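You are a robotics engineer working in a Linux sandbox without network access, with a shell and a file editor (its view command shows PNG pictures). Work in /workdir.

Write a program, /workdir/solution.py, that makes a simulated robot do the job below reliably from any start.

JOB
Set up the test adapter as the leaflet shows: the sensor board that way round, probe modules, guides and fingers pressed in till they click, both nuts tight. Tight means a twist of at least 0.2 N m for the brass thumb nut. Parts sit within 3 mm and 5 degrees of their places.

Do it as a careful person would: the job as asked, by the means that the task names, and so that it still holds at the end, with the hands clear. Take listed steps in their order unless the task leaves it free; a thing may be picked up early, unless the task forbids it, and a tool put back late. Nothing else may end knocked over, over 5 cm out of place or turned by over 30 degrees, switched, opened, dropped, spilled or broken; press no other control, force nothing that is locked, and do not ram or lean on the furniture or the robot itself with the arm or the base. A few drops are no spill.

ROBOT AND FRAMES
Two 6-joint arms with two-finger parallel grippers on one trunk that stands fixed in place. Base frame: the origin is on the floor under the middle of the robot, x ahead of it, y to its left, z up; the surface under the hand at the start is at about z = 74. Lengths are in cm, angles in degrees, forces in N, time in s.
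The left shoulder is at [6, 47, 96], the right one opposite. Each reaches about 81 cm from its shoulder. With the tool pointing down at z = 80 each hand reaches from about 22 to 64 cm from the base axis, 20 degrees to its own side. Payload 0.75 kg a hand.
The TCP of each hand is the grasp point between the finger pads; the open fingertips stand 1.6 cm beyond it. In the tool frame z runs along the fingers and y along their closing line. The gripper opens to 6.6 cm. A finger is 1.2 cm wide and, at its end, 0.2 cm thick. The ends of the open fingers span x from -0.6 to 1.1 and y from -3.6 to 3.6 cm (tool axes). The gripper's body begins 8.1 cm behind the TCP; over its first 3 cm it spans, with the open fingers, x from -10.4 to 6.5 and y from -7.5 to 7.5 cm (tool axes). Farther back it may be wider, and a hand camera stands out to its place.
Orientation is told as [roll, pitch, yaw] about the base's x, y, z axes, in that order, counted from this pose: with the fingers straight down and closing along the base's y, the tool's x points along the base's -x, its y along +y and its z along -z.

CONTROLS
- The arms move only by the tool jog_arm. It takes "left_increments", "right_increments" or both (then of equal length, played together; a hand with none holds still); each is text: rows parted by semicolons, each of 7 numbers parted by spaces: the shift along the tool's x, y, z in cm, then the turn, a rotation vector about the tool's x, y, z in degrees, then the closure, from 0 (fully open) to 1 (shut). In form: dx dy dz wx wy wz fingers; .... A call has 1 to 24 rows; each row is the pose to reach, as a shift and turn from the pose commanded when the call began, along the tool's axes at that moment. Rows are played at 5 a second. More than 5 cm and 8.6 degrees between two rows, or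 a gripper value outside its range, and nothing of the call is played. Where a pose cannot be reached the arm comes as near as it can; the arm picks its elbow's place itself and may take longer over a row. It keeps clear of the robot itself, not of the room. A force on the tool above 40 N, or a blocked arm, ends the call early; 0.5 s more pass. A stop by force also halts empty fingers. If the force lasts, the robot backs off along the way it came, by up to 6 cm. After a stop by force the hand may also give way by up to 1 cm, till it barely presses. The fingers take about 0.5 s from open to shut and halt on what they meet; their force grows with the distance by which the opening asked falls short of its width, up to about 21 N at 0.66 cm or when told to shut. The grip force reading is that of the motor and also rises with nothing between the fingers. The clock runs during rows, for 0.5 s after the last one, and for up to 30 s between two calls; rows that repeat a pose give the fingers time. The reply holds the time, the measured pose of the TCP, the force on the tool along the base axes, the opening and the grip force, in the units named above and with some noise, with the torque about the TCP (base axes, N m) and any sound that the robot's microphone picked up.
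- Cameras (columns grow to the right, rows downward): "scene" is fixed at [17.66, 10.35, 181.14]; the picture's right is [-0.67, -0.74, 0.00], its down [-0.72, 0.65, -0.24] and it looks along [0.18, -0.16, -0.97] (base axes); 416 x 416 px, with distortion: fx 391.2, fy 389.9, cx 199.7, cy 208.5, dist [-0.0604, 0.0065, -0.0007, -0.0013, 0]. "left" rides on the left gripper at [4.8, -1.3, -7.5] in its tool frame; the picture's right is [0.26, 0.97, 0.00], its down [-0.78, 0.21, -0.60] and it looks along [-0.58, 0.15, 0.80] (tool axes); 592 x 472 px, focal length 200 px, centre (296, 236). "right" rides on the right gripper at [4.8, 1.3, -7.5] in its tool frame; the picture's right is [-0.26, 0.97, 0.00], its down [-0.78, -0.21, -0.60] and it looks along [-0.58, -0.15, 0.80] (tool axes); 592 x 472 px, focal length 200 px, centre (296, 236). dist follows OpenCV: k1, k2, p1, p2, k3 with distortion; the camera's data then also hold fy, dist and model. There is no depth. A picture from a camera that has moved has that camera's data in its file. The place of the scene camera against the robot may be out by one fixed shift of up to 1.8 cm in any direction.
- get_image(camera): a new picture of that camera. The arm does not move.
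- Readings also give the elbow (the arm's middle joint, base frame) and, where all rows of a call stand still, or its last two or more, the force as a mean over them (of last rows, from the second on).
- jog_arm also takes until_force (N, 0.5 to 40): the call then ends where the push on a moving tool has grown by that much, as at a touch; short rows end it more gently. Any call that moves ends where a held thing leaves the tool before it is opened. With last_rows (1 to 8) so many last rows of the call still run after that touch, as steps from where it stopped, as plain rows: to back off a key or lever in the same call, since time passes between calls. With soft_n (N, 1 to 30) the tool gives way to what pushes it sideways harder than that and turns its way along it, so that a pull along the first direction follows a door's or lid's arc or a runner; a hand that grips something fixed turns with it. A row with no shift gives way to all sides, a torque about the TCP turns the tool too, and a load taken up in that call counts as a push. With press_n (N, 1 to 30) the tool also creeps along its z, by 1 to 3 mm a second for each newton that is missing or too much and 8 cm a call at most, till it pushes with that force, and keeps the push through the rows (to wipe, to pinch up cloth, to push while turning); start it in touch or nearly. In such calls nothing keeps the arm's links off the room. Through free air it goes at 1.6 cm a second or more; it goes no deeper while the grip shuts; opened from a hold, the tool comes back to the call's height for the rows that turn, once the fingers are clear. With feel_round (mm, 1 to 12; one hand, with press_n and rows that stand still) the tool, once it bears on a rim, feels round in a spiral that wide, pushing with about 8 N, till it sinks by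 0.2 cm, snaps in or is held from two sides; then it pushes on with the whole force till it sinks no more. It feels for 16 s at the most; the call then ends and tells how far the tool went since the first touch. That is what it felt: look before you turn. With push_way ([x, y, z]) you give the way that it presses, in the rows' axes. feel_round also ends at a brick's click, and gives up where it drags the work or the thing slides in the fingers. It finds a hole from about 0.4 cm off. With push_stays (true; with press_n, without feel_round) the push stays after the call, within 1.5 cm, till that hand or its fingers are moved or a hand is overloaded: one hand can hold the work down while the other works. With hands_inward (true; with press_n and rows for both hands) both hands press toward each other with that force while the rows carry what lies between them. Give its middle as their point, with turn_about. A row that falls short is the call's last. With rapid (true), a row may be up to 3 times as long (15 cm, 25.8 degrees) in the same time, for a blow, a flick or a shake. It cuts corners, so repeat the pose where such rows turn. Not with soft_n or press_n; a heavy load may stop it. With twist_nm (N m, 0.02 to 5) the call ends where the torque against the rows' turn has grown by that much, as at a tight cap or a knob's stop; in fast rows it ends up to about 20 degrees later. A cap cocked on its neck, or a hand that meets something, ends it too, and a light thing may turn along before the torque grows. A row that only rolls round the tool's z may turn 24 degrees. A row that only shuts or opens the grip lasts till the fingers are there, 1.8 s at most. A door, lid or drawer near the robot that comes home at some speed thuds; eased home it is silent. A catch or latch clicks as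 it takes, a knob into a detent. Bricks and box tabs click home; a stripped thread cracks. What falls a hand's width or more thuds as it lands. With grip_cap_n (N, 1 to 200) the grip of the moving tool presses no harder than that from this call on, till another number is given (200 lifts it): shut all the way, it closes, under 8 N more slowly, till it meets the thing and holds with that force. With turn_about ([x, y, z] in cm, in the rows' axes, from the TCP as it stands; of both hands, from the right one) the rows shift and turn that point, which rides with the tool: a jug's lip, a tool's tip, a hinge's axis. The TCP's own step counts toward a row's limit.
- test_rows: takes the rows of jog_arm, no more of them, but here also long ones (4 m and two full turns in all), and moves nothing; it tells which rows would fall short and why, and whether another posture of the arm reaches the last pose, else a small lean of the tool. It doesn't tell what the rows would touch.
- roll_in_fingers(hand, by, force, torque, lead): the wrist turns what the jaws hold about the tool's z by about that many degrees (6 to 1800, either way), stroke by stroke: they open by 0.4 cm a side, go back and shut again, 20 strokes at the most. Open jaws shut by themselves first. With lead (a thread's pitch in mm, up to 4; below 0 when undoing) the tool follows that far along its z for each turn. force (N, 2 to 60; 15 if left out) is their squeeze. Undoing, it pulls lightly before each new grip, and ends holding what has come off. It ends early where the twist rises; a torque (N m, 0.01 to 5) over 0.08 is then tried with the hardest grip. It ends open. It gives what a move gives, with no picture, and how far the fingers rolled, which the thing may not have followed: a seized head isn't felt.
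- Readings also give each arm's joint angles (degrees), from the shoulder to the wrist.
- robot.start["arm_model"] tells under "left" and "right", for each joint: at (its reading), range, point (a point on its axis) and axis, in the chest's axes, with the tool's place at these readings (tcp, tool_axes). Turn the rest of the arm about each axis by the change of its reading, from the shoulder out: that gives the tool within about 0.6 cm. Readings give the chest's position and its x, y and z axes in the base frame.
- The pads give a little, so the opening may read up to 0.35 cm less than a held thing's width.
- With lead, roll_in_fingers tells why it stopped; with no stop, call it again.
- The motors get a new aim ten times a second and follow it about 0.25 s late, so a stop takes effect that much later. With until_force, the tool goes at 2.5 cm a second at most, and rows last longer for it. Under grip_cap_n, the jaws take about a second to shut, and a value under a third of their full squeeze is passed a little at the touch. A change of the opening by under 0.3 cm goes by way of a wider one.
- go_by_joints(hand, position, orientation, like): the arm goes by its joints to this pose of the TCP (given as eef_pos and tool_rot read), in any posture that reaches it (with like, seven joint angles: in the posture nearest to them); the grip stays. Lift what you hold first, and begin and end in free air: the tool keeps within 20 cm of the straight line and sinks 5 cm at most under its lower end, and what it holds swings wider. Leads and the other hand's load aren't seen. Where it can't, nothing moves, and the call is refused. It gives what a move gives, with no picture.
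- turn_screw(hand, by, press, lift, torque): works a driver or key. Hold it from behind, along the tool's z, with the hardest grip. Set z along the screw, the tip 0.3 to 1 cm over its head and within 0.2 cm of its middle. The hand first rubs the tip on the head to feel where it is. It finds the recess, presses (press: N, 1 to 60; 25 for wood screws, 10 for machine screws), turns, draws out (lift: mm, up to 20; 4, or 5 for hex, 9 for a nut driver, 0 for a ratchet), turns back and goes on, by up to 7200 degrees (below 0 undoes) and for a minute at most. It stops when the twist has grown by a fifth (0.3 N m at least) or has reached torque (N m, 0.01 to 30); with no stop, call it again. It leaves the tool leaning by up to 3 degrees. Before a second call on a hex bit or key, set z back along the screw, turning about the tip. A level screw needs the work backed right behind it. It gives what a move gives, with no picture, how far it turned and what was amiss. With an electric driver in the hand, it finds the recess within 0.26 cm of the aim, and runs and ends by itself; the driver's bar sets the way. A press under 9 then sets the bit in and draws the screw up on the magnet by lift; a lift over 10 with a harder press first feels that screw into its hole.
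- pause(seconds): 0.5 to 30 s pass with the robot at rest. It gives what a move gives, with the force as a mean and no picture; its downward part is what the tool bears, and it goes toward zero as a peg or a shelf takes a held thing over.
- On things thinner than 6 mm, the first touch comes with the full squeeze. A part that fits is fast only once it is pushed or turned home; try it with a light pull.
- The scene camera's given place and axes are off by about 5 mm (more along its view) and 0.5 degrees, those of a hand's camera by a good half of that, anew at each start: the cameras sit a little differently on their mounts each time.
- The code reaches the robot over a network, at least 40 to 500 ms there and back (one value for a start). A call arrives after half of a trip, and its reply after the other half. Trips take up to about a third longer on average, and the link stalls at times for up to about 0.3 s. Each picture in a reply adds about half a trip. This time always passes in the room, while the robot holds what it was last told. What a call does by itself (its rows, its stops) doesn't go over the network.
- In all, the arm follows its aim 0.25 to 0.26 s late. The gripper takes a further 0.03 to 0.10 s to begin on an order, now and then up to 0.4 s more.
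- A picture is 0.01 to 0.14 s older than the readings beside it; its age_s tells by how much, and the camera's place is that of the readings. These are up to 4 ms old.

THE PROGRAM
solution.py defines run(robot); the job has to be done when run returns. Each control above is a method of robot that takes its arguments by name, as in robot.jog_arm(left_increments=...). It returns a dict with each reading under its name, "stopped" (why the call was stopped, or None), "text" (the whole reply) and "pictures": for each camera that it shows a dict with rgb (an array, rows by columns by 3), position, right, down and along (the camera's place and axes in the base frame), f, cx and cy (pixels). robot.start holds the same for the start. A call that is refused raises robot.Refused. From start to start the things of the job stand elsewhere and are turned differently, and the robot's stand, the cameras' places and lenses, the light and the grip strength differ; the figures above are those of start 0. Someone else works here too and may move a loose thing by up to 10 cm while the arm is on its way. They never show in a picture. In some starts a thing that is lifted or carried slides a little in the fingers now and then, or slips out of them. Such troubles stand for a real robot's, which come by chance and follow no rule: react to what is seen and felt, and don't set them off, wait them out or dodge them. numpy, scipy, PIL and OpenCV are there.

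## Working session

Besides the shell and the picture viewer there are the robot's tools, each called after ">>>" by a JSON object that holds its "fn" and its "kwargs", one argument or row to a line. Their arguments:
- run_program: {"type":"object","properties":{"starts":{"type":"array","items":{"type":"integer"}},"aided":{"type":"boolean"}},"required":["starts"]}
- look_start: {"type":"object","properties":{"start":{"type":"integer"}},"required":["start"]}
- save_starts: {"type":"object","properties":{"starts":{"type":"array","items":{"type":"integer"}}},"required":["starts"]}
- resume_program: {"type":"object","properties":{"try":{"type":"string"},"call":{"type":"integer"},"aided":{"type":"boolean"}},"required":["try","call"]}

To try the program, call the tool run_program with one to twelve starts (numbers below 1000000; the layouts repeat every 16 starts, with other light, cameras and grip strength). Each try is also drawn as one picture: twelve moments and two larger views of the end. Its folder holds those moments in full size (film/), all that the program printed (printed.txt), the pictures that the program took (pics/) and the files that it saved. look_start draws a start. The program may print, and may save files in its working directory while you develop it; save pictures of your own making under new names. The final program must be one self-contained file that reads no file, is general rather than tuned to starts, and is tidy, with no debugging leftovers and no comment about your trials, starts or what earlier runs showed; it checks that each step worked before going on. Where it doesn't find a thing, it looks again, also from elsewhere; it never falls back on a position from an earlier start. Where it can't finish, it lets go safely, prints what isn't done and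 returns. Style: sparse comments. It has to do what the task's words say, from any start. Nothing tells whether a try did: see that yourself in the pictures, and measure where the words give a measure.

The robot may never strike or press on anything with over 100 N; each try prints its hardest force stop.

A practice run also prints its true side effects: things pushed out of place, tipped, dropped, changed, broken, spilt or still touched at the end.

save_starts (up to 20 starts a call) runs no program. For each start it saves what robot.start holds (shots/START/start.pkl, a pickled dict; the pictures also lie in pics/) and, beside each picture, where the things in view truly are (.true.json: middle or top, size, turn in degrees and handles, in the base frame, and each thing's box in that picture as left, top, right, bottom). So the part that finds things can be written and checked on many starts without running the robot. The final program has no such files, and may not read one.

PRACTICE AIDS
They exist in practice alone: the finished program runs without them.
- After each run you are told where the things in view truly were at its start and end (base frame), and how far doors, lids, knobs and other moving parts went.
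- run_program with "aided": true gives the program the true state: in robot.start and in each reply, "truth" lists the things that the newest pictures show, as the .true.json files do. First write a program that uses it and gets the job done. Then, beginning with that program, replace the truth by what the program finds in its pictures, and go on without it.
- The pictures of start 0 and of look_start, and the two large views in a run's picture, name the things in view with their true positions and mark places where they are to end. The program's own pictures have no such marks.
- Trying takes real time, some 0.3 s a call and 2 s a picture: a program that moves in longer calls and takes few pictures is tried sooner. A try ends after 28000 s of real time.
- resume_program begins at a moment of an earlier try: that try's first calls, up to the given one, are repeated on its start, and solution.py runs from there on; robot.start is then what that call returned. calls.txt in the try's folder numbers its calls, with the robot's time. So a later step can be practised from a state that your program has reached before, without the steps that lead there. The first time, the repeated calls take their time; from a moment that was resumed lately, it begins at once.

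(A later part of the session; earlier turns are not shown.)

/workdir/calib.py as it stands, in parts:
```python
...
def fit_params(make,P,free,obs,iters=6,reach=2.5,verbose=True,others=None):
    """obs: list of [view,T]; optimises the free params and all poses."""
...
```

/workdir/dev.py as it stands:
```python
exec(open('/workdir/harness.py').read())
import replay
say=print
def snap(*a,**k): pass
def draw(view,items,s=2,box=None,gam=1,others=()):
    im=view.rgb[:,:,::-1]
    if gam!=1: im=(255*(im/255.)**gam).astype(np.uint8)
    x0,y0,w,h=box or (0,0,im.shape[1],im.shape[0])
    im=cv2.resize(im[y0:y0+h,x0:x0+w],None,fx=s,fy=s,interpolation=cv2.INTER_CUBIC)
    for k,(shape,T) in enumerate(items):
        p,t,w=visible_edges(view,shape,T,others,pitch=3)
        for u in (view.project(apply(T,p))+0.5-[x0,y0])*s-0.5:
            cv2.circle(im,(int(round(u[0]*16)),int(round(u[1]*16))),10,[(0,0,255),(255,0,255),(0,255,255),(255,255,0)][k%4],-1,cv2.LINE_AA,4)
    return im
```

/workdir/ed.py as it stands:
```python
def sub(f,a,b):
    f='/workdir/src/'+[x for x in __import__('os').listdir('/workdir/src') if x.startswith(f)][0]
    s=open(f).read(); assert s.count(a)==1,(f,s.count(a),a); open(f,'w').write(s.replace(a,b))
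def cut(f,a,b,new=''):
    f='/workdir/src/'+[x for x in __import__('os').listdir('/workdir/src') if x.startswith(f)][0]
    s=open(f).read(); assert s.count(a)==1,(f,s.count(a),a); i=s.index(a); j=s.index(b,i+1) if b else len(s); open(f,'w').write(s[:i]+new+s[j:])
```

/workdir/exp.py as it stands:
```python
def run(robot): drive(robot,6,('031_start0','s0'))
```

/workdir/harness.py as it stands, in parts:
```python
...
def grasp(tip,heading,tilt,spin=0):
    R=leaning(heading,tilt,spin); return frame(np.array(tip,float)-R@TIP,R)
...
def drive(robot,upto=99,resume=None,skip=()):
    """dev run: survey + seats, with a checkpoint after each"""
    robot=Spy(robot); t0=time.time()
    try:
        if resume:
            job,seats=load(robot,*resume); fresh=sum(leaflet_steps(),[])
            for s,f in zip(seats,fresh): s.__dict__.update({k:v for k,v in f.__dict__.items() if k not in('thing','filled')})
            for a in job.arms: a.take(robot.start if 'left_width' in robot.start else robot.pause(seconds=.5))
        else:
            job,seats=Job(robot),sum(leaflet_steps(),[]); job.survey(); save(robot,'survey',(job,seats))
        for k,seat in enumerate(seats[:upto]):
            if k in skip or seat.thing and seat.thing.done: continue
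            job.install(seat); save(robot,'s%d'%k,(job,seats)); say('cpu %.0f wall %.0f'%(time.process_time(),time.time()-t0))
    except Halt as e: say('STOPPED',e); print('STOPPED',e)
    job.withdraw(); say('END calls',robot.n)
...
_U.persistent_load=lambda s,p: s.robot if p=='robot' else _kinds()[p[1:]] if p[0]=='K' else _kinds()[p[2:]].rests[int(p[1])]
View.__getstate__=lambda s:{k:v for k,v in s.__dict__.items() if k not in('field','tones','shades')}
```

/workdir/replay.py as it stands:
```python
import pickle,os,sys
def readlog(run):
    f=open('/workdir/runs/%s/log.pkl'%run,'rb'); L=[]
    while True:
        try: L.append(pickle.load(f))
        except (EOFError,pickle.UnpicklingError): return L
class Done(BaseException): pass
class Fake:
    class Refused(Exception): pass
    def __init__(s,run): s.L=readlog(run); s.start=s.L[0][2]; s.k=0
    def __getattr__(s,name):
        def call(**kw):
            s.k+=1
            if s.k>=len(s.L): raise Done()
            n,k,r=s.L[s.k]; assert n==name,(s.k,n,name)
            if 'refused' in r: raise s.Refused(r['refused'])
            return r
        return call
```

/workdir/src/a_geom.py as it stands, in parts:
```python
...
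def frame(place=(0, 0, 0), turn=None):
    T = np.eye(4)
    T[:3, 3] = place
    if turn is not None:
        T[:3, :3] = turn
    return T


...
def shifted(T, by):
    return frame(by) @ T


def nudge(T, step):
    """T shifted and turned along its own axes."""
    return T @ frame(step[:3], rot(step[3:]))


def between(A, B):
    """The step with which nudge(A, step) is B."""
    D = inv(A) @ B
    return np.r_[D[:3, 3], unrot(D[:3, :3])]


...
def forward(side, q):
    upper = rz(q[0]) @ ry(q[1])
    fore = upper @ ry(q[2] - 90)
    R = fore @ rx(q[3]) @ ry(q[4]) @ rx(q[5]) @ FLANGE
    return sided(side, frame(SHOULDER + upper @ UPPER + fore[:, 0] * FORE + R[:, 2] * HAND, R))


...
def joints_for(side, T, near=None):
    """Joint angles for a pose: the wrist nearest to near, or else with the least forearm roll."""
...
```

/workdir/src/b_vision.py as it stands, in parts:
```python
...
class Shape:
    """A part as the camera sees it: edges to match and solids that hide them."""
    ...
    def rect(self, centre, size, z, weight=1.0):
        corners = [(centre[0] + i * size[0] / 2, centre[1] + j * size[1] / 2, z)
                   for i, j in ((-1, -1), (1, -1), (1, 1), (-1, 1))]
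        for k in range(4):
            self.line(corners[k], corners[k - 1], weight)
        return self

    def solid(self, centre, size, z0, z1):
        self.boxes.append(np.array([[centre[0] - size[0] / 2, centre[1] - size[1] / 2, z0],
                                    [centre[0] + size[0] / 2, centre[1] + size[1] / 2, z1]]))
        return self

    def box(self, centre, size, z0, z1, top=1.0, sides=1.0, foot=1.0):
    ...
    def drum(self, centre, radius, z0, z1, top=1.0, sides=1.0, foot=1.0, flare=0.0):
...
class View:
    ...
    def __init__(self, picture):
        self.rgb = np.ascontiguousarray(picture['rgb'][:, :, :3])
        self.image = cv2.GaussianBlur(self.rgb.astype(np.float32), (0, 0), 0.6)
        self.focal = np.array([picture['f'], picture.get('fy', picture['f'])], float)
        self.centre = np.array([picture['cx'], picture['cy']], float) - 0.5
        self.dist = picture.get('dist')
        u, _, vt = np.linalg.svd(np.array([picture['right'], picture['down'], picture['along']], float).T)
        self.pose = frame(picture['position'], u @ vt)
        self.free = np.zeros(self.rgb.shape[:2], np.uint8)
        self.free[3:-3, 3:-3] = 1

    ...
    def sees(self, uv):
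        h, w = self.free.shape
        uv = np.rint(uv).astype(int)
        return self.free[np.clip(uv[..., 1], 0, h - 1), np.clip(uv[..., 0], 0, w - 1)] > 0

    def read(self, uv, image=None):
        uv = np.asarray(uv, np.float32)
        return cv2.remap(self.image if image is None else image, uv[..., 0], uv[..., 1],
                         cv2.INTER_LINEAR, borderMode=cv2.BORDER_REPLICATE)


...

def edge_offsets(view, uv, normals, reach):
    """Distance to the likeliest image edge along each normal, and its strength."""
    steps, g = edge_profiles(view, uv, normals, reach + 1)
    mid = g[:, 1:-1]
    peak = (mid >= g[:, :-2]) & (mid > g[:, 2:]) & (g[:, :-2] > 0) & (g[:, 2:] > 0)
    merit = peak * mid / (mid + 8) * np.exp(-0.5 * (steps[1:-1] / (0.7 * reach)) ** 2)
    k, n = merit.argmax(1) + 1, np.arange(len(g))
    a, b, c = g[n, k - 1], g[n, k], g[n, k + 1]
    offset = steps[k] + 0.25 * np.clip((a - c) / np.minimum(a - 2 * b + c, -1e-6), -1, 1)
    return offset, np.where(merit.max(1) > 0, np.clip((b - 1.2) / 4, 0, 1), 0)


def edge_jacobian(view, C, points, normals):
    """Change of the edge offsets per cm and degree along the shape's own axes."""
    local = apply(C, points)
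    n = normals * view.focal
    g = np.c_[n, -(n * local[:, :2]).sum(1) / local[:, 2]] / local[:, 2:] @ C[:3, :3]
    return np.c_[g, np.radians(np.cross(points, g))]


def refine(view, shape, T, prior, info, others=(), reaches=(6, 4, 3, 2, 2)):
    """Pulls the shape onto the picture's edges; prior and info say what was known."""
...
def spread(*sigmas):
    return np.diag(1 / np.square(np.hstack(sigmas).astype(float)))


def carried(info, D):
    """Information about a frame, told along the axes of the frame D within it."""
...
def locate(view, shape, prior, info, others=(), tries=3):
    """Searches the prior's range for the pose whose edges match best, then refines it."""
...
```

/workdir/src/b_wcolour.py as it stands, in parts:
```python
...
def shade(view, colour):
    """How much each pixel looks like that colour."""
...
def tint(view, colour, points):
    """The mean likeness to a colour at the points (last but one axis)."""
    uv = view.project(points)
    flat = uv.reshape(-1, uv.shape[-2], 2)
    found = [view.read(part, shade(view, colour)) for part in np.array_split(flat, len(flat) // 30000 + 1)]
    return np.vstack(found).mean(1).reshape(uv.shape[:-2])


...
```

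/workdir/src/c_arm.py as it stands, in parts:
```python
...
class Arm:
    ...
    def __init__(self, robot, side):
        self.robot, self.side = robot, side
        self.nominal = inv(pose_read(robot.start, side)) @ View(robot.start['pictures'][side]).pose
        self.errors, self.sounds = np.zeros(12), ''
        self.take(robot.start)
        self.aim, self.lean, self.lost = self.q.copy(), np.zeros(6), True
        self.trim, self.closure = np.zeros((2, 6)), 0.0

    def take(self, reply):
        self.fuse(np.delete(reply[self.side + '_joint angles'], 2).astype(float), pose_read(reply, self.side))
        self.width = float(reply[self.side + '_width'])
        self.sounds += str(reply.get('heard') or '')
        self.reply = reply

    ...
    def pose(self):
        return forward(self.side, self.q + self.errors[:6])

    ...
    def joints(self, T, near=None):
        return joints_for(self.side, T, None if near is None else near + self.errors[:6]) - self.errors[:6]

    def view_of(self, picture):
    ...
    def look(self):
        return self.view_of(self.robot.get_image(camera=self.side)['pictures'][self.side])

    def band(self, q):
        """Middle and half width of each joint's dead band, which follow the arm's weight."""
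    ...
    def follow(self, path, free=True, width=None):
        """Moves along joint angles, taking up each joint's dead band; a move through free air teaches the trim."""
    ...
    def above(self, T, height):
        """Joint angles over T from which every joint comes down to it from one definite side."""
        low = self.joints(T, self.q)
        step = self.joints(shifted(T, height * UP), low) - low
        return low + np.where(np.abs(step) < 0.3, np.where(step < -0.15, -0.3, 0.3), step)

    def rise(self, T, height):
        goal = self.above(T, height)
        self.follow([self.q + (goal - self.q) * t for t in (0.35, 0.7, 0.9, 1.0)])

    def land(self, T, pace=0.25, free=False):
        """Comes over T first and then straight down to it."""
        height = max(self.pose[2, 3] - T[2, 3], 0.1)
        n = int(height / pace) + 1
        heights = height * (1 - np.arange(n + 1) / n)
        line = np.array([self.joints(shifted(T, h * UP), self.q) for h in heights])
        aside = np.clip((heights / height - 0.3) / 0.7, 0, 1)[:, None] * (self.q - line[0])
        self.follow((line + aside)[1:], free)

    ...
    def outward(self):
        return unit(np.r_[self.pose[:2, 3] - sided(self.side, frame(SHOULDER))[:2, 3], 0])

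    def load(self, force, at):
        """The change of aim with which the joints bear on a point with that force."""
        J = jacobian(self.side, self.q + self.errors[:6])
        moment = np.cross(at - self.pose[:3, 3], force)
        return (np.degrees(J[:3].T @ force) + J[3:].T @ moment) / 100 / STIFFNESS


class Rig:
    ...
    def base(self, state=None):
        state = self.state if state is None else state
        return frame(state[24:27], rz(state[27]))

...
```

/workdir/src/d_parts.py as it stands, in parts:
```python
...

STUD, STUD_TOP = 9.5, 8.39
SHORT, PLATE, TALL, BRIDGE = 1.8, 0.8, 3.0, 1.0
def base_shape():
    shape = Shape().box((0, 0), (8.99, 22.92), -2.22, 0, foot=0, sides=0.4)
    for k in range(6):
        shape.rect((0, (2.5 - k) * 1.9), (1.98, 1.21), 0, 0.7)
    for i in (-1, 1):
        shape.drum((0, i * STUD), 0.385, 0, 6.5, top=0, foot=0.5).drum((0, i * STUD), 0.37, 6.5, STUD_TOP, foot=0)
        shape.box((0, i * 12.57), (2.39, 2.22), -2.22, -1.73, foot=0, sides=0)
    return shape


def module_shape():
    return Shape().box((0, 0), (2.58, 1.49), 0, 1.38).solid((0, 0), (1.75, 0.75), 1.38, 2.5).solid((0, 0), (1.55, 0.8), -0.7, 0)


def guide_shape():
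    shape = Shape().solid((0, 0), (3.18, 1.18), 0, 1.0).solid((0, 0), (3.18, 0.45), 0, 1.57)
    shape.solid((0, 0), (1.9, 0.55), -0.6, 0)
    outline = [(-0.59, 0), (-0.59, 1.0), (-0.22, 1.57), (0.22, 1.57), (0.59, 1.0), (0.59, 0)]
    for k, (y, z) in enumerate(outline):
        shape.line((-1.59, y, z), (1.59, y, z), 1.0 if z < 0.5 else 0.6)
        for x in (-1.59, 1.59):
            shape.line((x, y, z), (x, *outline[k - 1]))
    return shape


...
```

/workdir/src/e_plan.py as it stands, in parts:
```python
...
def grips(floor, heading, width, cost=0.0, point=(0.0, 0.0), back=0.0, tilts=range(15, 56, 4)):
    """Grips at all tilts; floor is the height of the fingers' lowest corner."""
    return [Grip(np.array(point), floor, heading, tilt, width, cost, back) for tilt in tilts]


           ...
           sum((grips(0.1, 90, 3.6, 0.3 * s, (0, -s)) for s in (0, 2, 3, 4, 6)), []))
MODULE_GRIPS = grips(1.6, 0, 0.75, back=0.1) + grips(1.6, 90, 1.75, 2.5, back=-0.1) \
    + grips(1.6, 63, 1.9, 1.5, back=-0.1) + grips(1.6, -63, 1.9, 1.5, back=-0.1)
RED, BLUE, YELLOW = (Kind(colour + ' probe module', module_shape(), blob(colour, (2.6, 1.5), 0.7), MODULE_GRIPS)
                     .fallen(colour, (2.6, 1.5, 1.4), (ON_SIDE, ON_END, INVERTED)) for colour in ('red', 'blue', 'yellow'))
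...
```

```bash
cd /workdir; cat > t22.py <<'E'
exec(open('dev.py').read())
L=replay.readlog('033_start0')
job,seats=load(None,'033_start0','s3')
arm=job.arms[1]
sets=[(43,[37,39,42]),(39,[67,69,72]),(31,[96,98,101]),(31,[130,132,135]),(31,[170,172,175]),(31,[220,222,225]),(27,[245,247,250])]
def mk(gam,normed):
    def edge_profiles(view, uv, normals, reach):
        steps = np.arange(-reach - 1, reach + 1.01, 0.5)
        spots = uv[:, None] + steps[None, :, None] * normals[:, None]
        side = (normals[:, ::-1] * [1, -1])[:, None] * 1.3
        im=cv2.GaussianBlur((255*(view.rgb/255.)**gam).astype(np.float32),(0,0),0.6)
        colour = (view.read(spots,im) + view.read(spots + side,im) + view.read(spots - side,im)) / 3
        change = np.sqrt(((colour[:, 4:] - colour[:, :-4]) ** 2).mean(2)) / 2
        level = (colour[:, 4:] + colour[:, :-4]).mean(2) / 2
        if not normed: level=level.mean(1,keepdims=True)
        lv=255*(level/255)**(1/gam)
        return steps[2:-2], change/(gam*(lv/255+.02)**(gam-1)) / (0.35 + lv / 150) * view.sees(spots[:, 2:-2])
    return edge_profiles
for gam,normed in((1,1),(1,0),(1.5,0),(2.2,0)):
    edge_profiles=mk(gam,normed); print('gam',gam,'normed',normed)
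    for tilt,idx in sets:
        g=[g for g in MODULE_GRIPS if g.heading==0 and g.tilt==tilt][0]; pad=frame(PAD); own=g.pose@pad; row=[]
        for i in idx:
            arm.take(L[i-1][2]); v=arm.view_of(L[i][2]['pictures']['right']); prior=inv(g.pose)
            f=locate(v,RED.shape,arm.pose@prior,carried(spread(.5,.05,.5,.25,8,.25),inv(pad)@prior))
            row.append('%s %.2f'%(between(pad,inv(arm.pose)@f.pose@own)[[0,2,4]],f.share))
        print('  ',' | '.join(row))
E
python3 t22.py
```

```text
gam 1 normed 1
   [-0.09  0.03 -0.27] 0.71 | [-0.1   0.21  4.29] 0.80 | [-0.04  0.13 -2.14] 0.83
   [-0.23  0.18  1.21] 0.72 | [-0.24  0.24  3.34] 0.80 | [-0.25  0.26  3.14] 0.78
   [-0.11  0.07  3.  ] 0.77 | [-0.18  0.32  4.02] 0.80 | [-0.08  0.26 -2.06] 0.80
   [-0.21  0.46  2.33] 0.84 | [-0.21  0.48  3.03] 0.81 | [-0.06  0.37  2.97] 0.75
   [-0.27  0.22  2.16] 0.80 | [-0.26  0.23  3.33] 0.81 | [-0.16  0.18 -2.69] 0.80
   [-0.02  0.35  3.65] 0.77 | [-0.03  0.38  3.64] 0.79 | [ 0.09  0.23 -2.41] 0.81
   [ 0.08 -0.05  1.18] 0.58 | [-0.02  0.25  2.43] 0.69 | [0.08 0.29 1.53] 0.76
gam 1 normed 0
   [-0.07 -0.    0.14] 0.78 | [-0.09  0.14  3.35] 0.85 | [-0.02  0.02 -3.11] 0.84
   [-0.21  0.11  1.29] 0.78 | [-0.22  0.15  2.38] 0.84 | [-0.14  0.08 -3.55] 0.83
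   [-0.11  0.09  2.77] 0.79 | [-0.16  0.26  3.49] 0.85 | [-0.01  0.14  3.26] 0.76
   [-0.18  0.37  2.  ] 0.88 | [-0.19  0.4   2.51] 0.86 | [-0.04  0.3   2.86] 0.75
   [-0.24  0.15  2.17] 0.84 | [-0.23  0.14  2.67] 0.85 | [-0.15  0.12 -2.97] 0.84
   [0.   0.26 2.8 ] 0.78 | [-0.01  0.28  2.98] 0.80 | [ 0.1   0.16 -2.73] 0.83
   [0.02 0.16 1.94] 0.62 | [-0.02  0.24  2.35] 0.73 | [0.1  0.24 1.73] 0.78
gam 1.5 normed 0
   [-0.06 -0.03  0.3 ] 0.82 | [-0.09  0.09  2.54] 0.87 | [-0.01 -0.03 -3.84] 0.85
   [-0.19  0.03  0.51] 0.81 | [-0.2   0.09  1.56] 0.86 | [-0.22  0.12  2.13] 0.85
   [-0.12  0.11  2.53] 0.76 | [-0.14  0.19  2.73] 0.87 | [-0.04  0.1  -3.29] 0.86
   [-0.16  0.29  1.6 ] 0.91 | [-0.17  0.32  1.91] 0.88 | [-0.03  0.24  2.84] 0.74
   [-0.22  0.09  1.84] 0.88 | [-0.22  0.08  2.11] 0.88 | [-0.13  0.05 -3.41] 0.83
   [0.02 0.19 2.09] 0.81 | [0.01 0.2  2.5 ] 0.79 | [ 0.12  0.12 -3.16] 0.84
   [0.02 0.15 1.8 ] 0.67 | [-0.   0.2  2.1] 0.75 | [0.11 0.19 1.7 ] 0.78
gam 2.2 normed 0
   [-0.05 -0.06 -0.14] 0.85 | [-0.07  0.    1.24] 0.87 | [-0.   -0.08 -4.51] 0.83
   [-0.17 -0.02  0.03] 0.83 | [-0.19  0.03  0.87] 0.88 | [-0.2   0.06  1.38] 0.86
   [-0.08 -0.04  1.3 ] 0.78 | [-0.12  0.11  1.92] 0.86 | [-0.01  0.01 -3.95] 0.87
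   [-0.14  0.22  1.03] 0.93 | [-0.14  0.24  1.2 ] 0.90 | [-0.04  0.16 -4.08] 0.88
   [-0.19 -0.01  1.17] 0.90 | [-0.19  0.    1.36] 0.90 | [-0.11 -0.   -3.77] 0.84
   [0.04 0.13 1.36] 0.86 | [0.04 0.11 1.83] 0.81 | [ 0.13  0.05 -3.7 ] 0.85
   [0.04 0.09 1.19] 0.67 | [0.01 0.13 1.62] 0.74 | [0.   0.13 1.63] 0.80
```

```bash
cd /workdir; cat calib.py; python3 - <<'E'
from ed import *
sub('b_v',"""        self.image = cv2.GaussianBlur(self.rgb.astype(np.float32), (0, 0), 0.6)
""","""        self.image = cv2.GaussianBlur(self.rgb.astype(np.float32), (0, 0), 0.6)
        self.light = cv2.GaussianBlur((self.rgb.astype(np.float32) / 255) ** 2.2, (0, 0), 0.6)
""")
sub('b_v',"""    def read(self, uv, image=None):
        uv = np.asarray(uv, np.float32)
        return cv2.remap(self.image if image is None else image, uv[..., 0], uv[..., 1],
                         cv2.INTER_LINEAR, borderMode=cv2.BORDER_REPLICATE)
""","""

def read(image, uv):
    uv = np.asarray(uv, np.float32)
    return cv2.remap(image, uv[..., 0], uv[..., 1], cv2.INTER_LINEAR, borderMode=cv2.BORDER_REPLICATE)
""".lstrip('\n').join(['\n','']))
sub('b_w',"view.read(part, shade(view, colour))","read(shade(view, colour), part)")
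cut('b_v',"def edge_profiles","def edge_jacobian",'''def edge_offsets(view, uv, normals, reach):
    """Distance to the likeliest image edge along each normal, and its strength.

    The lens blurs light, not pixel values, so an edge lies where the light changes fastest.
    """
    steps = np.arange(-reach - 2, reach + 2.01, 0.5)
    spots = uv[:, None] + steps[None, :, None] * normals[:, None]
    side = (normals[:, ::-1] * [1, -1])[:, None] * 1.3
    light = sum(read(view.light, spots + k * side) for k in (-1, 0, 1)) / 3
    g = np.sqrt(((light[:, 4:] - light[:, :-4]) ** 2).mean(2)) * view.sees(spots[:, 2:-2])
    level = ((light[:, 5:-1] + light[:, 1:-5]).mean(2) / 2 + 1e-4) ** (1 / 2.2)
    size = g[:, 1:-1] * 58 / (level + 0.02) ** 1.2 / (0.35 + 1.7 * level)
    peak = (g[:, 1:-1] >= g[:, :-2]) & (g[:, 1:-1] > g[:, 2:]) & (g[:, :-2] > 0) & (g[:, 2:] > 0)
    merit = peak * size / (size + 8) * np.exp(-0.5 * (steps[3:-3] / (0.7 * reach)) ** 2)
    k, n = merit.argmax(1), np.arange(len(g))
    a, b, c = g[n, k], g[n, k + 1], g[n, k + 2]
    offset = steps[k + 3] + 0.25 * np.clip((a - c) / np.minimum(a - 2 * b + c, -1e-9), -1, 1)
    return offset, np.where(merit.max(1) > 0, np.clip((size[n, k] - 1.2) / 4, 0, 1), 0)


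''')
E
sed -n '/    def sees/,/^class Fit/p' src/b_vision.py; sed -i "s/if k not in('field','tones','shades')}/if k not in('field','tones','shades','light')}/" harness.py
cat > t23.py <<'E'
exec(open('dev.py').read())
L=replay.readlog('033_start0')
job,seats=load(None,'033_start0','s3')
arm=job.arms[1]
sets=[(43,[37,39,42]),(39,[67,69,72]),(31,[96,98,101]),(31,[130,132,135]),(27,[245,247,250])]
ims=[]
for tilt,idx in sets:
    g=[g for g in MODULE_GRIPS if g.heading==0 and g.tilt==tilt][0]; pad=frame(PAD); own=g.pose@pad; row=[]
    for i in idx:
        arm.take(L[i-1][2]); v=arm.view_of(L[i][2]['pictures']['right']); prior=inv(g.pose)
        f=locate(v,RED.shape,arm.pose@prior,carried(spread(.5,.05,.5,.25,8,.25),inv(pad)@prior))
        row.append('%s %.2f'%(between(pad,inv(arm.pose)@f.pose@own)[[0,2,4]],f.share))
        ims.append(draw(v,[(RED.shape,f.pose),(Shape().box((0,0),(1.55,.8),-.7,0,top=0).solid((0,0),(2.6,1.5),0,1.4),f.pose)],5,(260,125,70,80),0.7))
    print('  ',' | '.join(row))
cv2.imwrite('v/a.png',np.vstack([np.hstack(ims[k::3]) for k in range(3)]))
E
python3 t23.py
```

```text
from dev import *
def fit_params(make,P,free,obs,iters=6,reach=2.5,verbose=True,others=None):
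    """obs: list of [view,T]; optimises the free params and all poses."""
    P=dict(P)
    for it in range(iters):
        sh=make(P); shs=[make({**P,k:P[k]+1e-5}) for k in free]
        n=len(free); H=np.eye(n)*1e-1; g=np.zeros(n); keepd=[]
        for o in obs:
            view,T=o[0],o[1]
            eye=apply(inv(T),view.pose[:3,3]); C=inv(view.pose)@T
            p,t,w=sh.samples(eye,3/view.focal[0]); loc=apply(C,p)
            keep=(loc[:,2]>1.5)&view.sees(view.pixels(loc))&~sh.hides(eye,p,-0.025)
            ps=[s.samples(eye,3/view.focal[0])[0] for s in shs]
            if any(len(x)!=len(p) for x in ps) or keep.sum()<10: keepd.append(None); continue
            p0=p[keep]; uv,nr=edge_normals(view,C,p0,t[keep]); off,st=edge_offsets(view,uv,nr,reach)
            J=edge_jacobian(view,C,p0,nr)
            K=np.array([((view.pixels(apply(C,x[keep]))-uv)*nr).sum(1)/1e-5 for x in ps]).T
            W=w[keep]*st/(1+(off/(reach/2.5))**2)**2
            A=J.T@(J*W[:,None])+np.eye(6)*1e-2; B=J.T@(K*W[:,None]); b=J.T@(W*off); Ai=np.linalg.inv(A)
            H+=K.T@(K*W[:,None])-B.T@Ai@B; g+=K.T@(W*off)-B.T@Ai@b; keepd.append((Ai,B,b))
        d=np.linalg.solve(H,g)
        for k,x in zip(free,d): P[k]+=x
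        for o,kd in zip(obs,keepd):
            if kd: o[1]=nudge(o[1],kd[0]@(kd[2]-kd[1]@d))
    if verbose: print({k:'%.3f~%.3f'%(P[k],s) for k,s in zip(free,np.sqrt(np.diag(np.linalg.inv(H))))})
    return P
def cam_prior(view,T,own=(0.5,0.5,0.2,0.2,0.2,1),pos=0.8,ang=3.5):
    D=inv(view.pose@frame((0,0,9)))@T
    cov=np.linalg.inv(carried(spread([pos]*3,[ang]*3),D))+np.diag(np.square(own))
    return np.linalg.inv(cov)
def toolpose(r,s): return frame(r[s+'_eef_pos'],Rotation.from_euler('xyz',r[s+'_tool_rot'],degrees=True).as_matrix()@DOWN)
class R0: start=pickle.load(open('/workdir/shots/0/start.pkl','rb'))
_A={}
def view0(D,n):
    s,r,p=D[n]
    if s not in _A:
        _A[s]=Arm(R0,s); st=pickle.load(open('/workdir/rig0.pkl','rb'))[0]; _A[s].errors=st[:12] if s=='left' else st[12:24]
    _A[s].take(r); return _A[s].view_of(p)
def multi(make,P,T,views,stages,pos=.12,ang=.3):
    """one shared pose start; per-view poses tied to it by a prior"""
    from scipy.optimize import least_squares
    for free,reach in stages:
        for it in range(5):
            sh=make(P); shs=[make({**P,k:P[k]+1e-5}) for k in free]; n=len(free); H=np.eye(n+3)*.3; g=np.zeros(n+3)
            for view in views:
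                eye=apply(inv(T),view.pose[:3,3]); C=inv(view.pose)@T
                p,t,w=sh.samples(eye,3/view.focal[0]); loc=apply(C,p)
                keep=(loc[:,2]>1.5)&view.sees(view.pixels(loc))&~sh.hides(eye,p,-0.025)
                ps=[s.samples(eye,3/view.focal[0])[0] for s in shs]
                if any(len(x)!=len(p) for x in ps) or keep.sum()<10: continue
                p0=p[keep]; uv,nr=edge_normals(view,C,p0,t[keep]); off,st=edge_offsets(view,uv,nr,reach)
                J=edge_jacobian(view,C,p0,nr)
                K=np.c_[np.array([((view.pixels(apply(C,x[keep]))-uv)*nr).sum(1)/1e-5 for x in ps]).T.reshape(len(uv),n),J[:,[0,1,5]]]
                W=w[keep]*st/(1+(off/(reach/2.2))**2)**2
                A=J.T@(J*W[:,None])+spread([pos]*3,[ang]*3)*8; B=J.T@(K*W[:,None]); b=J.T@(W*off); Ai=np.linalg.inv(A)
                H+=K.T@(K*W[:,None])-B.T@Ai@B; g+=K.T@(W*off)-B.T@Ai@b
            d=np.linalg.solve(H,g); P={**P,**{k:P[k]+x for k,x in zip(free,d)}}; T=nudge(T,np.array([d[n],d[n+1],0,0,0,d[n+2]]))
    print(' '.join('%s=%.2f~%.2f'%(k,P[k],s) for k,s in zip(free,np.sqrt(np.diag(np.linalg.inv(H))))),T[:3,3],'%.2f'%yaw_of(T))
    return P,T
    def sees(self, uv):
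        h, w = self.free.shape
        uv = np.rint(uv).astype(int)
        return self.free[np.clip(uv[..., 1], 0, h - 1), np.clip(uv[..., 0], 0, w - 1)] > 0


def read(image, uv):
    uv = np.asarray(uv, np.float32)
    return cv2.remap(image, uv[..., 0], uv[..., 1], cv2.INTER_LINEAR, borderMode=cv2.BORDER_REPLICATE)


class Fit:
   [-0.05 -0.06 -0.16] 0.85 | [-0.07  0.    1.22] 0.88 | [-0.   -0.08 -4.49] 0.83
   [-0.17 -0.02  0.04] 0.83 | [-0.19  0.03  0.87] 0.88 | [-0.2   0.06  1.38] 0.86
   [-0.08 -0.04  1.28] 0.78 | [-0.12  0.11  1.92] 0.86 | [-0.01  0.01 -3.96] 0.87
   [-0.14  0.22  1.03] 0.93 | [-0.14  0.24  1.19] 0.90 | [-0.04  0.16 -4.09] 0.88
   [0.04 0.09 1.18] 0.67 | [0.01 0.13 1.63] 0.74 | [ 0.12  0.07 -3.97] 0.82
```

View /workdir/v/a.png

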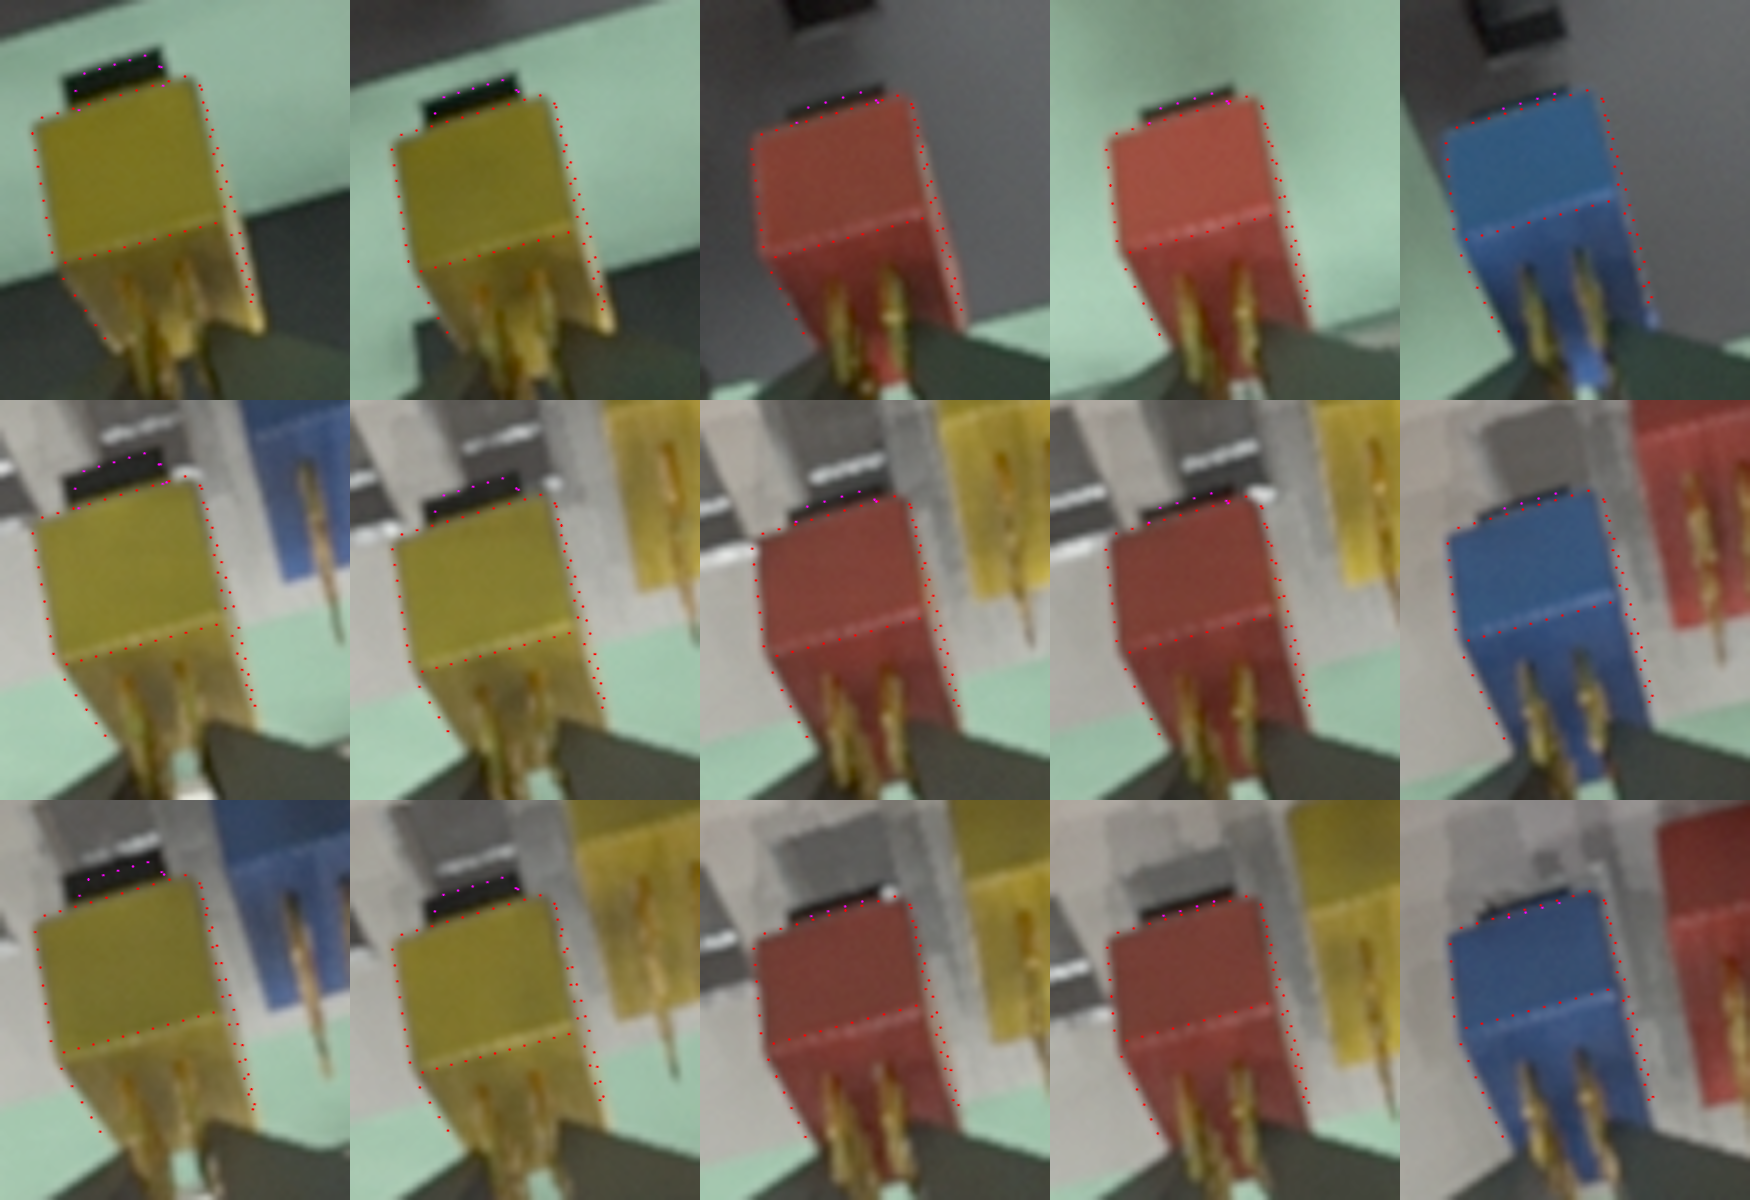

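```bash
cd /workdir; cat > t24.py <<'E'
exec(open('calib.py').read().replace('from dev import *',"exec(open('dev.py').read())").split('def cam_prior')[0])
L=replay.readlog('033_start0')
job,seats=load(None,'033_start0','s3')
arm=job.arms[1]
def V(i):
    arm.take(L[i-1][2]); return arm.view_of(L[i][2]['pictures']['right'])
sets=[(63,47,[9,11,14]),(0,43,[37,39,42]),(0,39,[67,69,72]),(0,31,[96,98,101]),(0,31,[130,132,135]),(0,31,[170,172,175]),(0,31,[220,222,225]),(0,27,[245,247,250]),(63,27,[205,207])]
obs=[]
for hd,tilt,idx in sets:
    g=[g for g in MODULE_GRIPS if g.heading==hd and g.tilt==tilt][0]; pad=frame(PAD)
    for i in idx:
        v=V(i); prior=inv(g.pose)
        if i>200 and hd: prior=nudge(pad,np.array([-.24,0,-.2,0,-18,0]))@inv(g.pose@pad)
        f=locate(v,RED.shape,arm.pose@prior,carried(spread(.3,.05,.15,.25,1.5,1),inv(pad)@prior)); obs.append([v,f.pose])
def mk(P): return Shape().box((0,0),(P['a'],P['b']),0,P['h'],top=.3).box((0,0),(P['ta'],P['tb']),-P['t'],0,top=0)
P=dict(a=2.6,b=1.5,h=1.4,ta=1.7,tb=.9,t=.7)
P=fit_params(mk,P,['b','h','ta','tb','t'],obs)
P=fit_params(mk,dict(P,b=1.5,h=1.4),['ta','tb','t'],obs)
P=fit_params(mk,dict(P,b=1.5,h=1.4,t=.7),['ta','tb'],obs)
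# base
obs=[]
for i in (11,14,19,27,39,42,58,69,72,89,98,101,132,172,222,236,247,265):
    v=V(i); f=locate(v,BASE.shape,job.rig.base(),spread([.15]*3,[.3]*3)); obs.append([v,f.pose])
L=replay.readlog('031_start0')
for i,e in enumerate(L[:24]):
    if e[0]=='get_image' and e[1]['camera']!='scene':
        arm=job.arms[e[1]['camera']=='right']; j=max(k for k in range(i) if 'left_width' in L[k][2]); arm.take(L[j][2]); v=arm.view_of(e[2]['pictures'][arm.side])
        f=locate(v,BASE.shape,job.rig.base(),spread([.15]*3,[.3]*3)); print(i,arm.side,'%.2f'%f.share,between(job.rig.base(),f.pose)); obs.append([v,f.pose])
def mb(P):
    s=Shape().box((0,0),(P['w'],P['l']),-2.2,0,foot=0,sides=.4)
    for k in range(6): s.rect((0,(2.5-k)*P['p']),(P['sa'],P['sb']),0,.7)
    for i in(-1,1):
        s.drum((0,i*9.5),P['r'],0,6.5,top=0,foot=.5).drum((0,i*9.5),P['r2'],6.5,P['top'],foot=0)
        s.box((0,i*(P['ty']-1.1)),(P['tw'],2.2),-2.2,P['tz'],foot=0,sides=0)
    return s
P=dict(w=9,l=22.95,p=1.9,sa=2,sb=1.2,r=.39,r2=.38,top=8.4,ty=13.68,tw=2.4,tz=-1.73)
fit_params(mb,P,list(P),obs)
E
python3 t24.py
```

```text
{'b': '1.493~0.015', 'h': '1.383~0.015', 'ta': '1.818~0.023', 'tb': '1.003~0.015', 't': '0.653~0.012'}
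{'ta': '1.828~0.022', 'tb': '1.008~0.012', 't': '0.654~0.012'}
{'ta': '1.758~0.019', 'tb': '1.002~0.012'}
9 left 0.94 [-0.01 -0.03 -0.   -0.05 -0.   -0.11]
11 left 0.87 [ 0.02  0.02  0.02 -0.1   0.08 -0.07]
14 left 0.85 [-0.02 -0.03 -0.05 -0.08  0.08  0.08]
17 right 0.90 [-0.03  0.02 -0.05  0.08  0.02  0.  ]
19 right 0.86 [-0.02  0.01 -0.06  0.03 -0.09  0.02]
22 right 0.82 [ 0.03  0.05 -0.1   0.14 -0.12  0.03]
{'w': '8.971~0.005', 'l': '22.917~0.012', 'p': '1.897~0.002', 'sa': '2.015~0.007', 'sb': '1.235~0.004', 'r': '0.393~0.001', 'r2': '0.361~0.003', 'top': '8.406~0.012', 'ty': '13.670~0.012', 'tw': '2.366~0.019', 'tz': '-1.703~0.012'}
```

```bash
cd /workdir; cat > t25.py <<'E'
exec(open('dev.py').read())
L=replay.readlog('033_start0')
job,seats=load(None,'031_start0','s0')
arm=job.arms[1]; A=forward('right',arm.aim); qa=arm.aim.copy(); print(arm.trim)
for i,(n,kw,r) in enumerate(L):
    if i==0 or n=='get_image' or 'right_width' not in r: continue
    q0=arm.q.copy(); arm.take(r)
    if n=='go_by_joints':
        A=frame(kw['position'],Rotation.from_euler('xyz',kw['orientation'],degrees=True).as_matrix()@DOWN); print('regain')
    elif n=='jog_arm' and 'right_increments' in kw:
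        rows=kw['right_increments'].split(';'); A=nudge(A,np.array(rows[-1].split(),float)[:6])
    else: continue
    qa=joints_for('right',A,arm.q); dq=arm.q-q0; m,h=arm.band(arm.q)
    dz=forward('right',arm.q)[2,3]-forward('right',q0)[2,3]
    if dz<-.5 and abs(r['right_ft_force'][2])<5.2 and np.abs(dq).max()<12 and len(rows)<13: print(i,'%2d'%len(rows),'q',arm.q[1:3].round(0),'dq',dq.round(1),'res',qa-arm.q-m-.95*h*np.sign(dq))
E
python3 t25.py | tr -s ' '
```

```text
[[-0.03 -0.21 -0.04 0.1 -0.13 -0.13]
 [ 0.05 0.03 0.28 0.12 -0.01 -0.12]]
6 7 q [ 26. 134.] dq [-0.5 3.1 -0.3 3.9 -2.1 -4.6] res [-0.11 0.17 0.01 -0.55 -0.25 0.67]
13 3 q [60. 52.] dq [-0.2 0.8 -0.2 0.3 -1.2 -0.4] res [-0.11 -0.05 0.1 0.56 0.04 -0.51]
16 6 q [60. 53.] dq [-0.5 1.5 -0.4 2.4 -0.9 -3.1] res [ 0.04 0.05 0.16 -0.28 -0.16 0.34]
32 10 q [41. 95.] dq [-0.1 5.1 -0.4 -4.7 -2.4 6.4] res [ 0.04 0.05 0.08 -0.15 0.18 0.35]
34 5 q [41. 95.] dq [-0.2 1.9 -0.5 -2.3 -0.4 2.4] res [-0.03 -0.1 0.15 0.06 -0.12 0.21]
44 7 q [64. 46.] dq [-0.3 1.6 -0.4 -1.3 -1. 1.4] res [-0.05 0.01 -0.12 0.19 -0.08 -0.14]
47 6 q [64. 45.] dq [-0.3 1.2 -0. -1.1 -1.1 1.3] res [ 0.01 0. 0.09 -0.41 -0.16 0.52]
62 12 q [ 35. 104.] dq [-0.1 5.3 0.5 -6.9 -2.3 8.6] res [ 0.09 -0.01 -0.58 -0.14 -0.32 0.19]
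64 6 q [ 35. 105.] dq [-0.3 2.2 -0.5 -1.9 -0.8 2.2] res [-0.13 -0.09 0.04 0.14 -0.26 -0.17]
74 7 q [62. 46.] dq [-0.3 1.5 -0.4 -0.9 -1. 1.3] res [-0.04 0.02 -0.18 -0.04 0. -0.12]
77 7 q [63. 42.] dq [-0.4 1. 0.5 -1.1 -1.8 1.6] res [-0.07 0.02 -0.39 0.15 0.13 -0.16]
93 12 q [ 31. 109.] dq [-0.2 5.5 0.8 -5.7 -4.1 7.5] res [ 0.02 -0.03 -0.19 -0.17 0.07 0.26]
100 5 q [59. 49.] dq [-0.4 0.3 1.1 -0.8 -1.5 0.6] res [-0.07 0.14 -0.72 0.26 0.38 -0.09]
103 7 q [59. 49.] dq [-0.4 0.8 0.7 -0.9 -1.7 0.9] res [ 0.04 0.18 -0.5 -0.08 0.35 0.35]
127 12 q [48. 74.] dq [ 0.5 4.4 0.2 -1.9 -2.5 4. ] res [ 0.05 -0.09 0.06 -0.42 -0.46 0.61]
134 6 q [59. 48.] dq [-0.3 0.4 1.4 -0.8 -1.8 1.5] res [-0.06 0.34 -0.81 0.11 0.28 -0.3 ]
137 8 q [60. 47.] dq [-0.4 1.2 0.8 -1. -2.1 1.1] res [ 0.05 0.04 -0.19 0.05 0.12 0.14]
regain
167 12 q [48. 75.] dq [ 0.4 4.3 0.9 -2.5 -2.8 4.4] res [ 0.08 0.05 -0.25 -0.02 0.23 0.1 ]
174 6 q [60. 48.] dq [-0.3 0.5 1.8 -0.4 -1.6 0.8] res [-0.03 0.2 -0.89 -0. 0.39 -0.27]
177 7 q [61. 45.] dq [-0.3 0.9 0.9 -0.7 -1.5 1.2] res [ 0.11 0.04 0.05 -0.28 -0.19 0.27]
regain
194 11 q [64. 39.] dq [-0.1 3.3 1.1 1.2 -3.8 -2.6] res [-0.16 -0.14 0.09 0.32 -0.12 -0.34]
196 6 q [64. 39.] dq [-0.3 0.5 2.1 -0. -2.4 -0.8] res [-0.04 0.03 -0.59 0.42 0.39 0.17]
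regain
regain
215 11 q [49. 74.] dq [-0. 4.8 -0.4 -1.7 -2. 3.9] res [ 0.38 -0.06 0.29 -0.61 -0.17 0.6 ]
217 6 q [49. 73.] dq [-0.1 1.7 -0.6 -0.5 -0.5 1. ] res [ 0. -0.09 0.42 -0.34 -0.23 0.42]
224 5 q [61. 45.] dq [-0.3 0.6 1. -0.4 -1.2 1.1] res [-0.01 0.14 -0.56 0.24 0.35 -0.36]
240 12 q [ 22. 126.] dq [ -0.3 7. 0.6 -10.3 -4.5 11.4] res [-0. -0.09 0.22 -0.91 -0.26 0.67]
242 5 q [ 21. 125.] dq [-0.3 2.1 -0.8 -2.8 -0.9 2.5] res [-0.15 0.03 0.39 -0.85 -0.43 0.96]
249 5 q [61. 44.] dq [-0.2 1.2 -0.1 -0.4 -1. 0.1] res [-0.06 -0.37 1.05 -0.34 -0.69 0.5 ]
```

```bash
cd /workdir; python3 - <<'E'
from ed import *
sub('d_',"9.5, 8.39","9.5, 8.4")
sub('d_',"(8.99, 22.92), -2.22","(8.97, 22.92), -2.2")
sub('d_',"(1.98, 1.21)","(2.01, 1.23)")
sub('d_',"0.385, 0, 6.5","0.395, 0, 6.5"); sub('d_',"0.37, 6.5","0.36, 6.5"); sub('d_',"(2.39, 2.22), -2.22, -1.73","(2.38, 2.2), -2.2, -1.7")
cut('d_',"    return Shape().box((0, 0), (2.58, 1.49)","\n\n\ndef guide","""    shape = Shape().box((0, 0), (2.59, 1.49), 0, 1.39, top=0.5).box((0, 0), (1.8, 1.0), -0.67, 0, top=0)
    return shape.solid((0, 0), (1.6, 0.6), 1.39, 2.5)""")
cut('e_',"MODULE_GRIPS = ","RED, BLUE, YELLOW =","""MODULE_GRIPS = grips(1.6, 0, 0.6, back=-0.1) + grips(1.6, 90, 1.6, 2.5, back=-0.2) \\
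    + grips(1.6, 64, 1.7, 1.5, back=-0.2) + grips(1.6, -64, 1.7, 1.5, back=-0.2)
""")
sub('c_',"""        step = self.joints(shifted(T, height * UP), low) - low
""","""        outward = low[2] > 33 and self.joints(shifted(T, height * UP), low)[2] < low[2] + 0.3
        step = self.joints(shifted(T, height * UP + self.outward() * (0.25 if outward else -0.25)), low) - low
""")
sub('c_',"""        self.follow((line + aside)[1:], free)""","""        self.follow(np.clip(line + aside, np.minimum(self.q, line[-1]), np.maximum(self.q, line[-1]))[1:], free)""")
E
cat > exp.py <<'E'
def old_above(self,T,height):
    low = self.joints(T, self.q)
    step = self.joints(shifted(T, height * UP), low) - low
    return low + np.where(np.abs(step) < 0.3, np.where(step < -0.15, -0.3, 0.3), step)
def old_land(self, T, pace=0.25, free=False):
    height = max(self.pose[2, 3] - T[2, 3], 0.1)
    n = int(height / pace) + 1
    heights = height * (1 - np.arange(n + 1) / n)
    line = np.array([self.joints(shifted(T, h * UP), self.q) for h in heights])
    aside = np.clip((heights / height - 0.3) / 0.7, 0, 1)[:, None] * (self.q - line[0])
    self.follow((line + aside)[1:], free)
def run(robot):
    robot=Spy(robot); job,seats=load(robot,'031_start0','survey')
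    for a in job.arms: a.take(robot.start if 'left_width' in robot.start else robot.pause(seconds=.5))
    new=Arm.above,Arm.land
    for side,tip,hd,tilt in((1,(58.8,-7,80),0,31),(1,(45,-22,81),-17,31),(1,(58.8,-3,80),0,43),(1,(58.8,-1,82),63,47),(0,(58.8,4,87),-40,40)):
        arm=job.arms[side]; T=grasp(tip,hd,tilt)
        for name,(Arm.above,Arm.land) in (('new',new),('old',(old_above,old_land))):
            job.go(arm,shifted(T,[-9,0,4])); job.go(arm,shifted(T,1.5*UP)); out=arm.outward(); row=[]
            for k in range(6):
                arm.rise(T,1.4); q0=arm.q.copy(); arm.land(T); m=gap(T,arm.pose)[:3]; row.append([m@out,m@np.cross(UP,out),m[2],(arm.q-q0)[2]])
            row=np.array(row); say(name,side,tip,'q',arm.q.round(0),'\n',row.T,'sd',row.std(0)[:3])
E
```

```text
(no output)
```

>>> {"fn": "resume_program", "kwargs": {
  "try": "031_start0",
  "call": 29
}}

```text
start 0: the program ran to its end; ended at 349 s after 144 calls; force stops 0; side effects: none; picture: runs/034_start0/film.png
truly, at the start (base frame, cm): white board carrier middle [38.7, 26.1, 75.8], turned -106.0 degrees; green sensor board middle [47.1, 23.7, 76.0], turned -106.0 degrees; brown bridge bar middle [54.7, 21.5, 75.7], turned -106.0 degrees; short black sleeve middle [43.7, -11.7, 74.9], turned -129.0 degrees; tall silver sleeve middle [43.5, -0.1, 75.5], turned -101.0 degrees; short black sleeve middle [50.0, 2.5, 74.9], turned -61.0 degrees; tall silver sleeve middle [39.8, -7.6, 75.5], turned -73.0 degrees; red probe module middle [46.1, -18.8, 76.1], turned -107.0 degrees; blue probe module middle [43.3, -28.0, 76.1], turned -107.0 degrees; yellow probe module middle [51.6, -20.5, 76.1], turned -107.0 degrees; yellow probe module middle [50.2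, -25.1, 76.1], turned -107.0 degrees; red probe module middle [44.7, -23.4, 76.1], turned -107.0 degrees; blue probe module middle [41.9, -32.6, 76.1], turned -107.0 degrees; black board guide middle [48.9, -29.7, 75.7], turned -107.0 degrees; brass thumb nut middle [62.6, -40.3, 74.7], turned -94.0 degrees; black board guide middle [47.5, -34.3, 75.7], turned -107.0 degrees
truly, at the end (base frame, cm): white board carrier middle [38.7, 26.1, 75.8], turned -106.0 degrees; green sensor board middle [47.1, 23.7, 76.0], turned -106.0 degrees; brown bridge bar middle [54.7, 21.5, 75.7], turned -106.0 degrees; short black sleeve middle [43.7, -11.7, 74.9], turned -129.0 degrees; tall silver sleeve middle [43.5, -0.1, 75.5], turned -101.0 degrees; short black sleeve middle [50.0, 2.5, 74.9], turned -61.0 degrees; tall silver sleeve middle [39.8, -7.6, 75.5], turned -73.0 degrees; red probe module middle [46.1, -18.8, 76.1], turned -107.0 degrees; blue probe module middle [43.3, -28.0, 76.1], turned -107.0 degrees; yellow probe module middle [51.6, -20.5, 76.1], turned -107.0 degrees; yellow probe module middle [50.2, -25.1, 76.1], turned -107.0 degrees; red probe module middle [44.7, -23.4, 76.1], turned -107.0 degrees; blue probe module middle [41.9, -32.6, 76.1], turned -107.0 degrees; black board guide middle [48.9, -29.7, 75.7], turned -107.0 degrees; brass thumb nut middle [62.6, -40.3, 74.7], turned -94.0 degrees; black board guide middle [47.5, -34.3, 75.7], turned -107.0 degrees
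```

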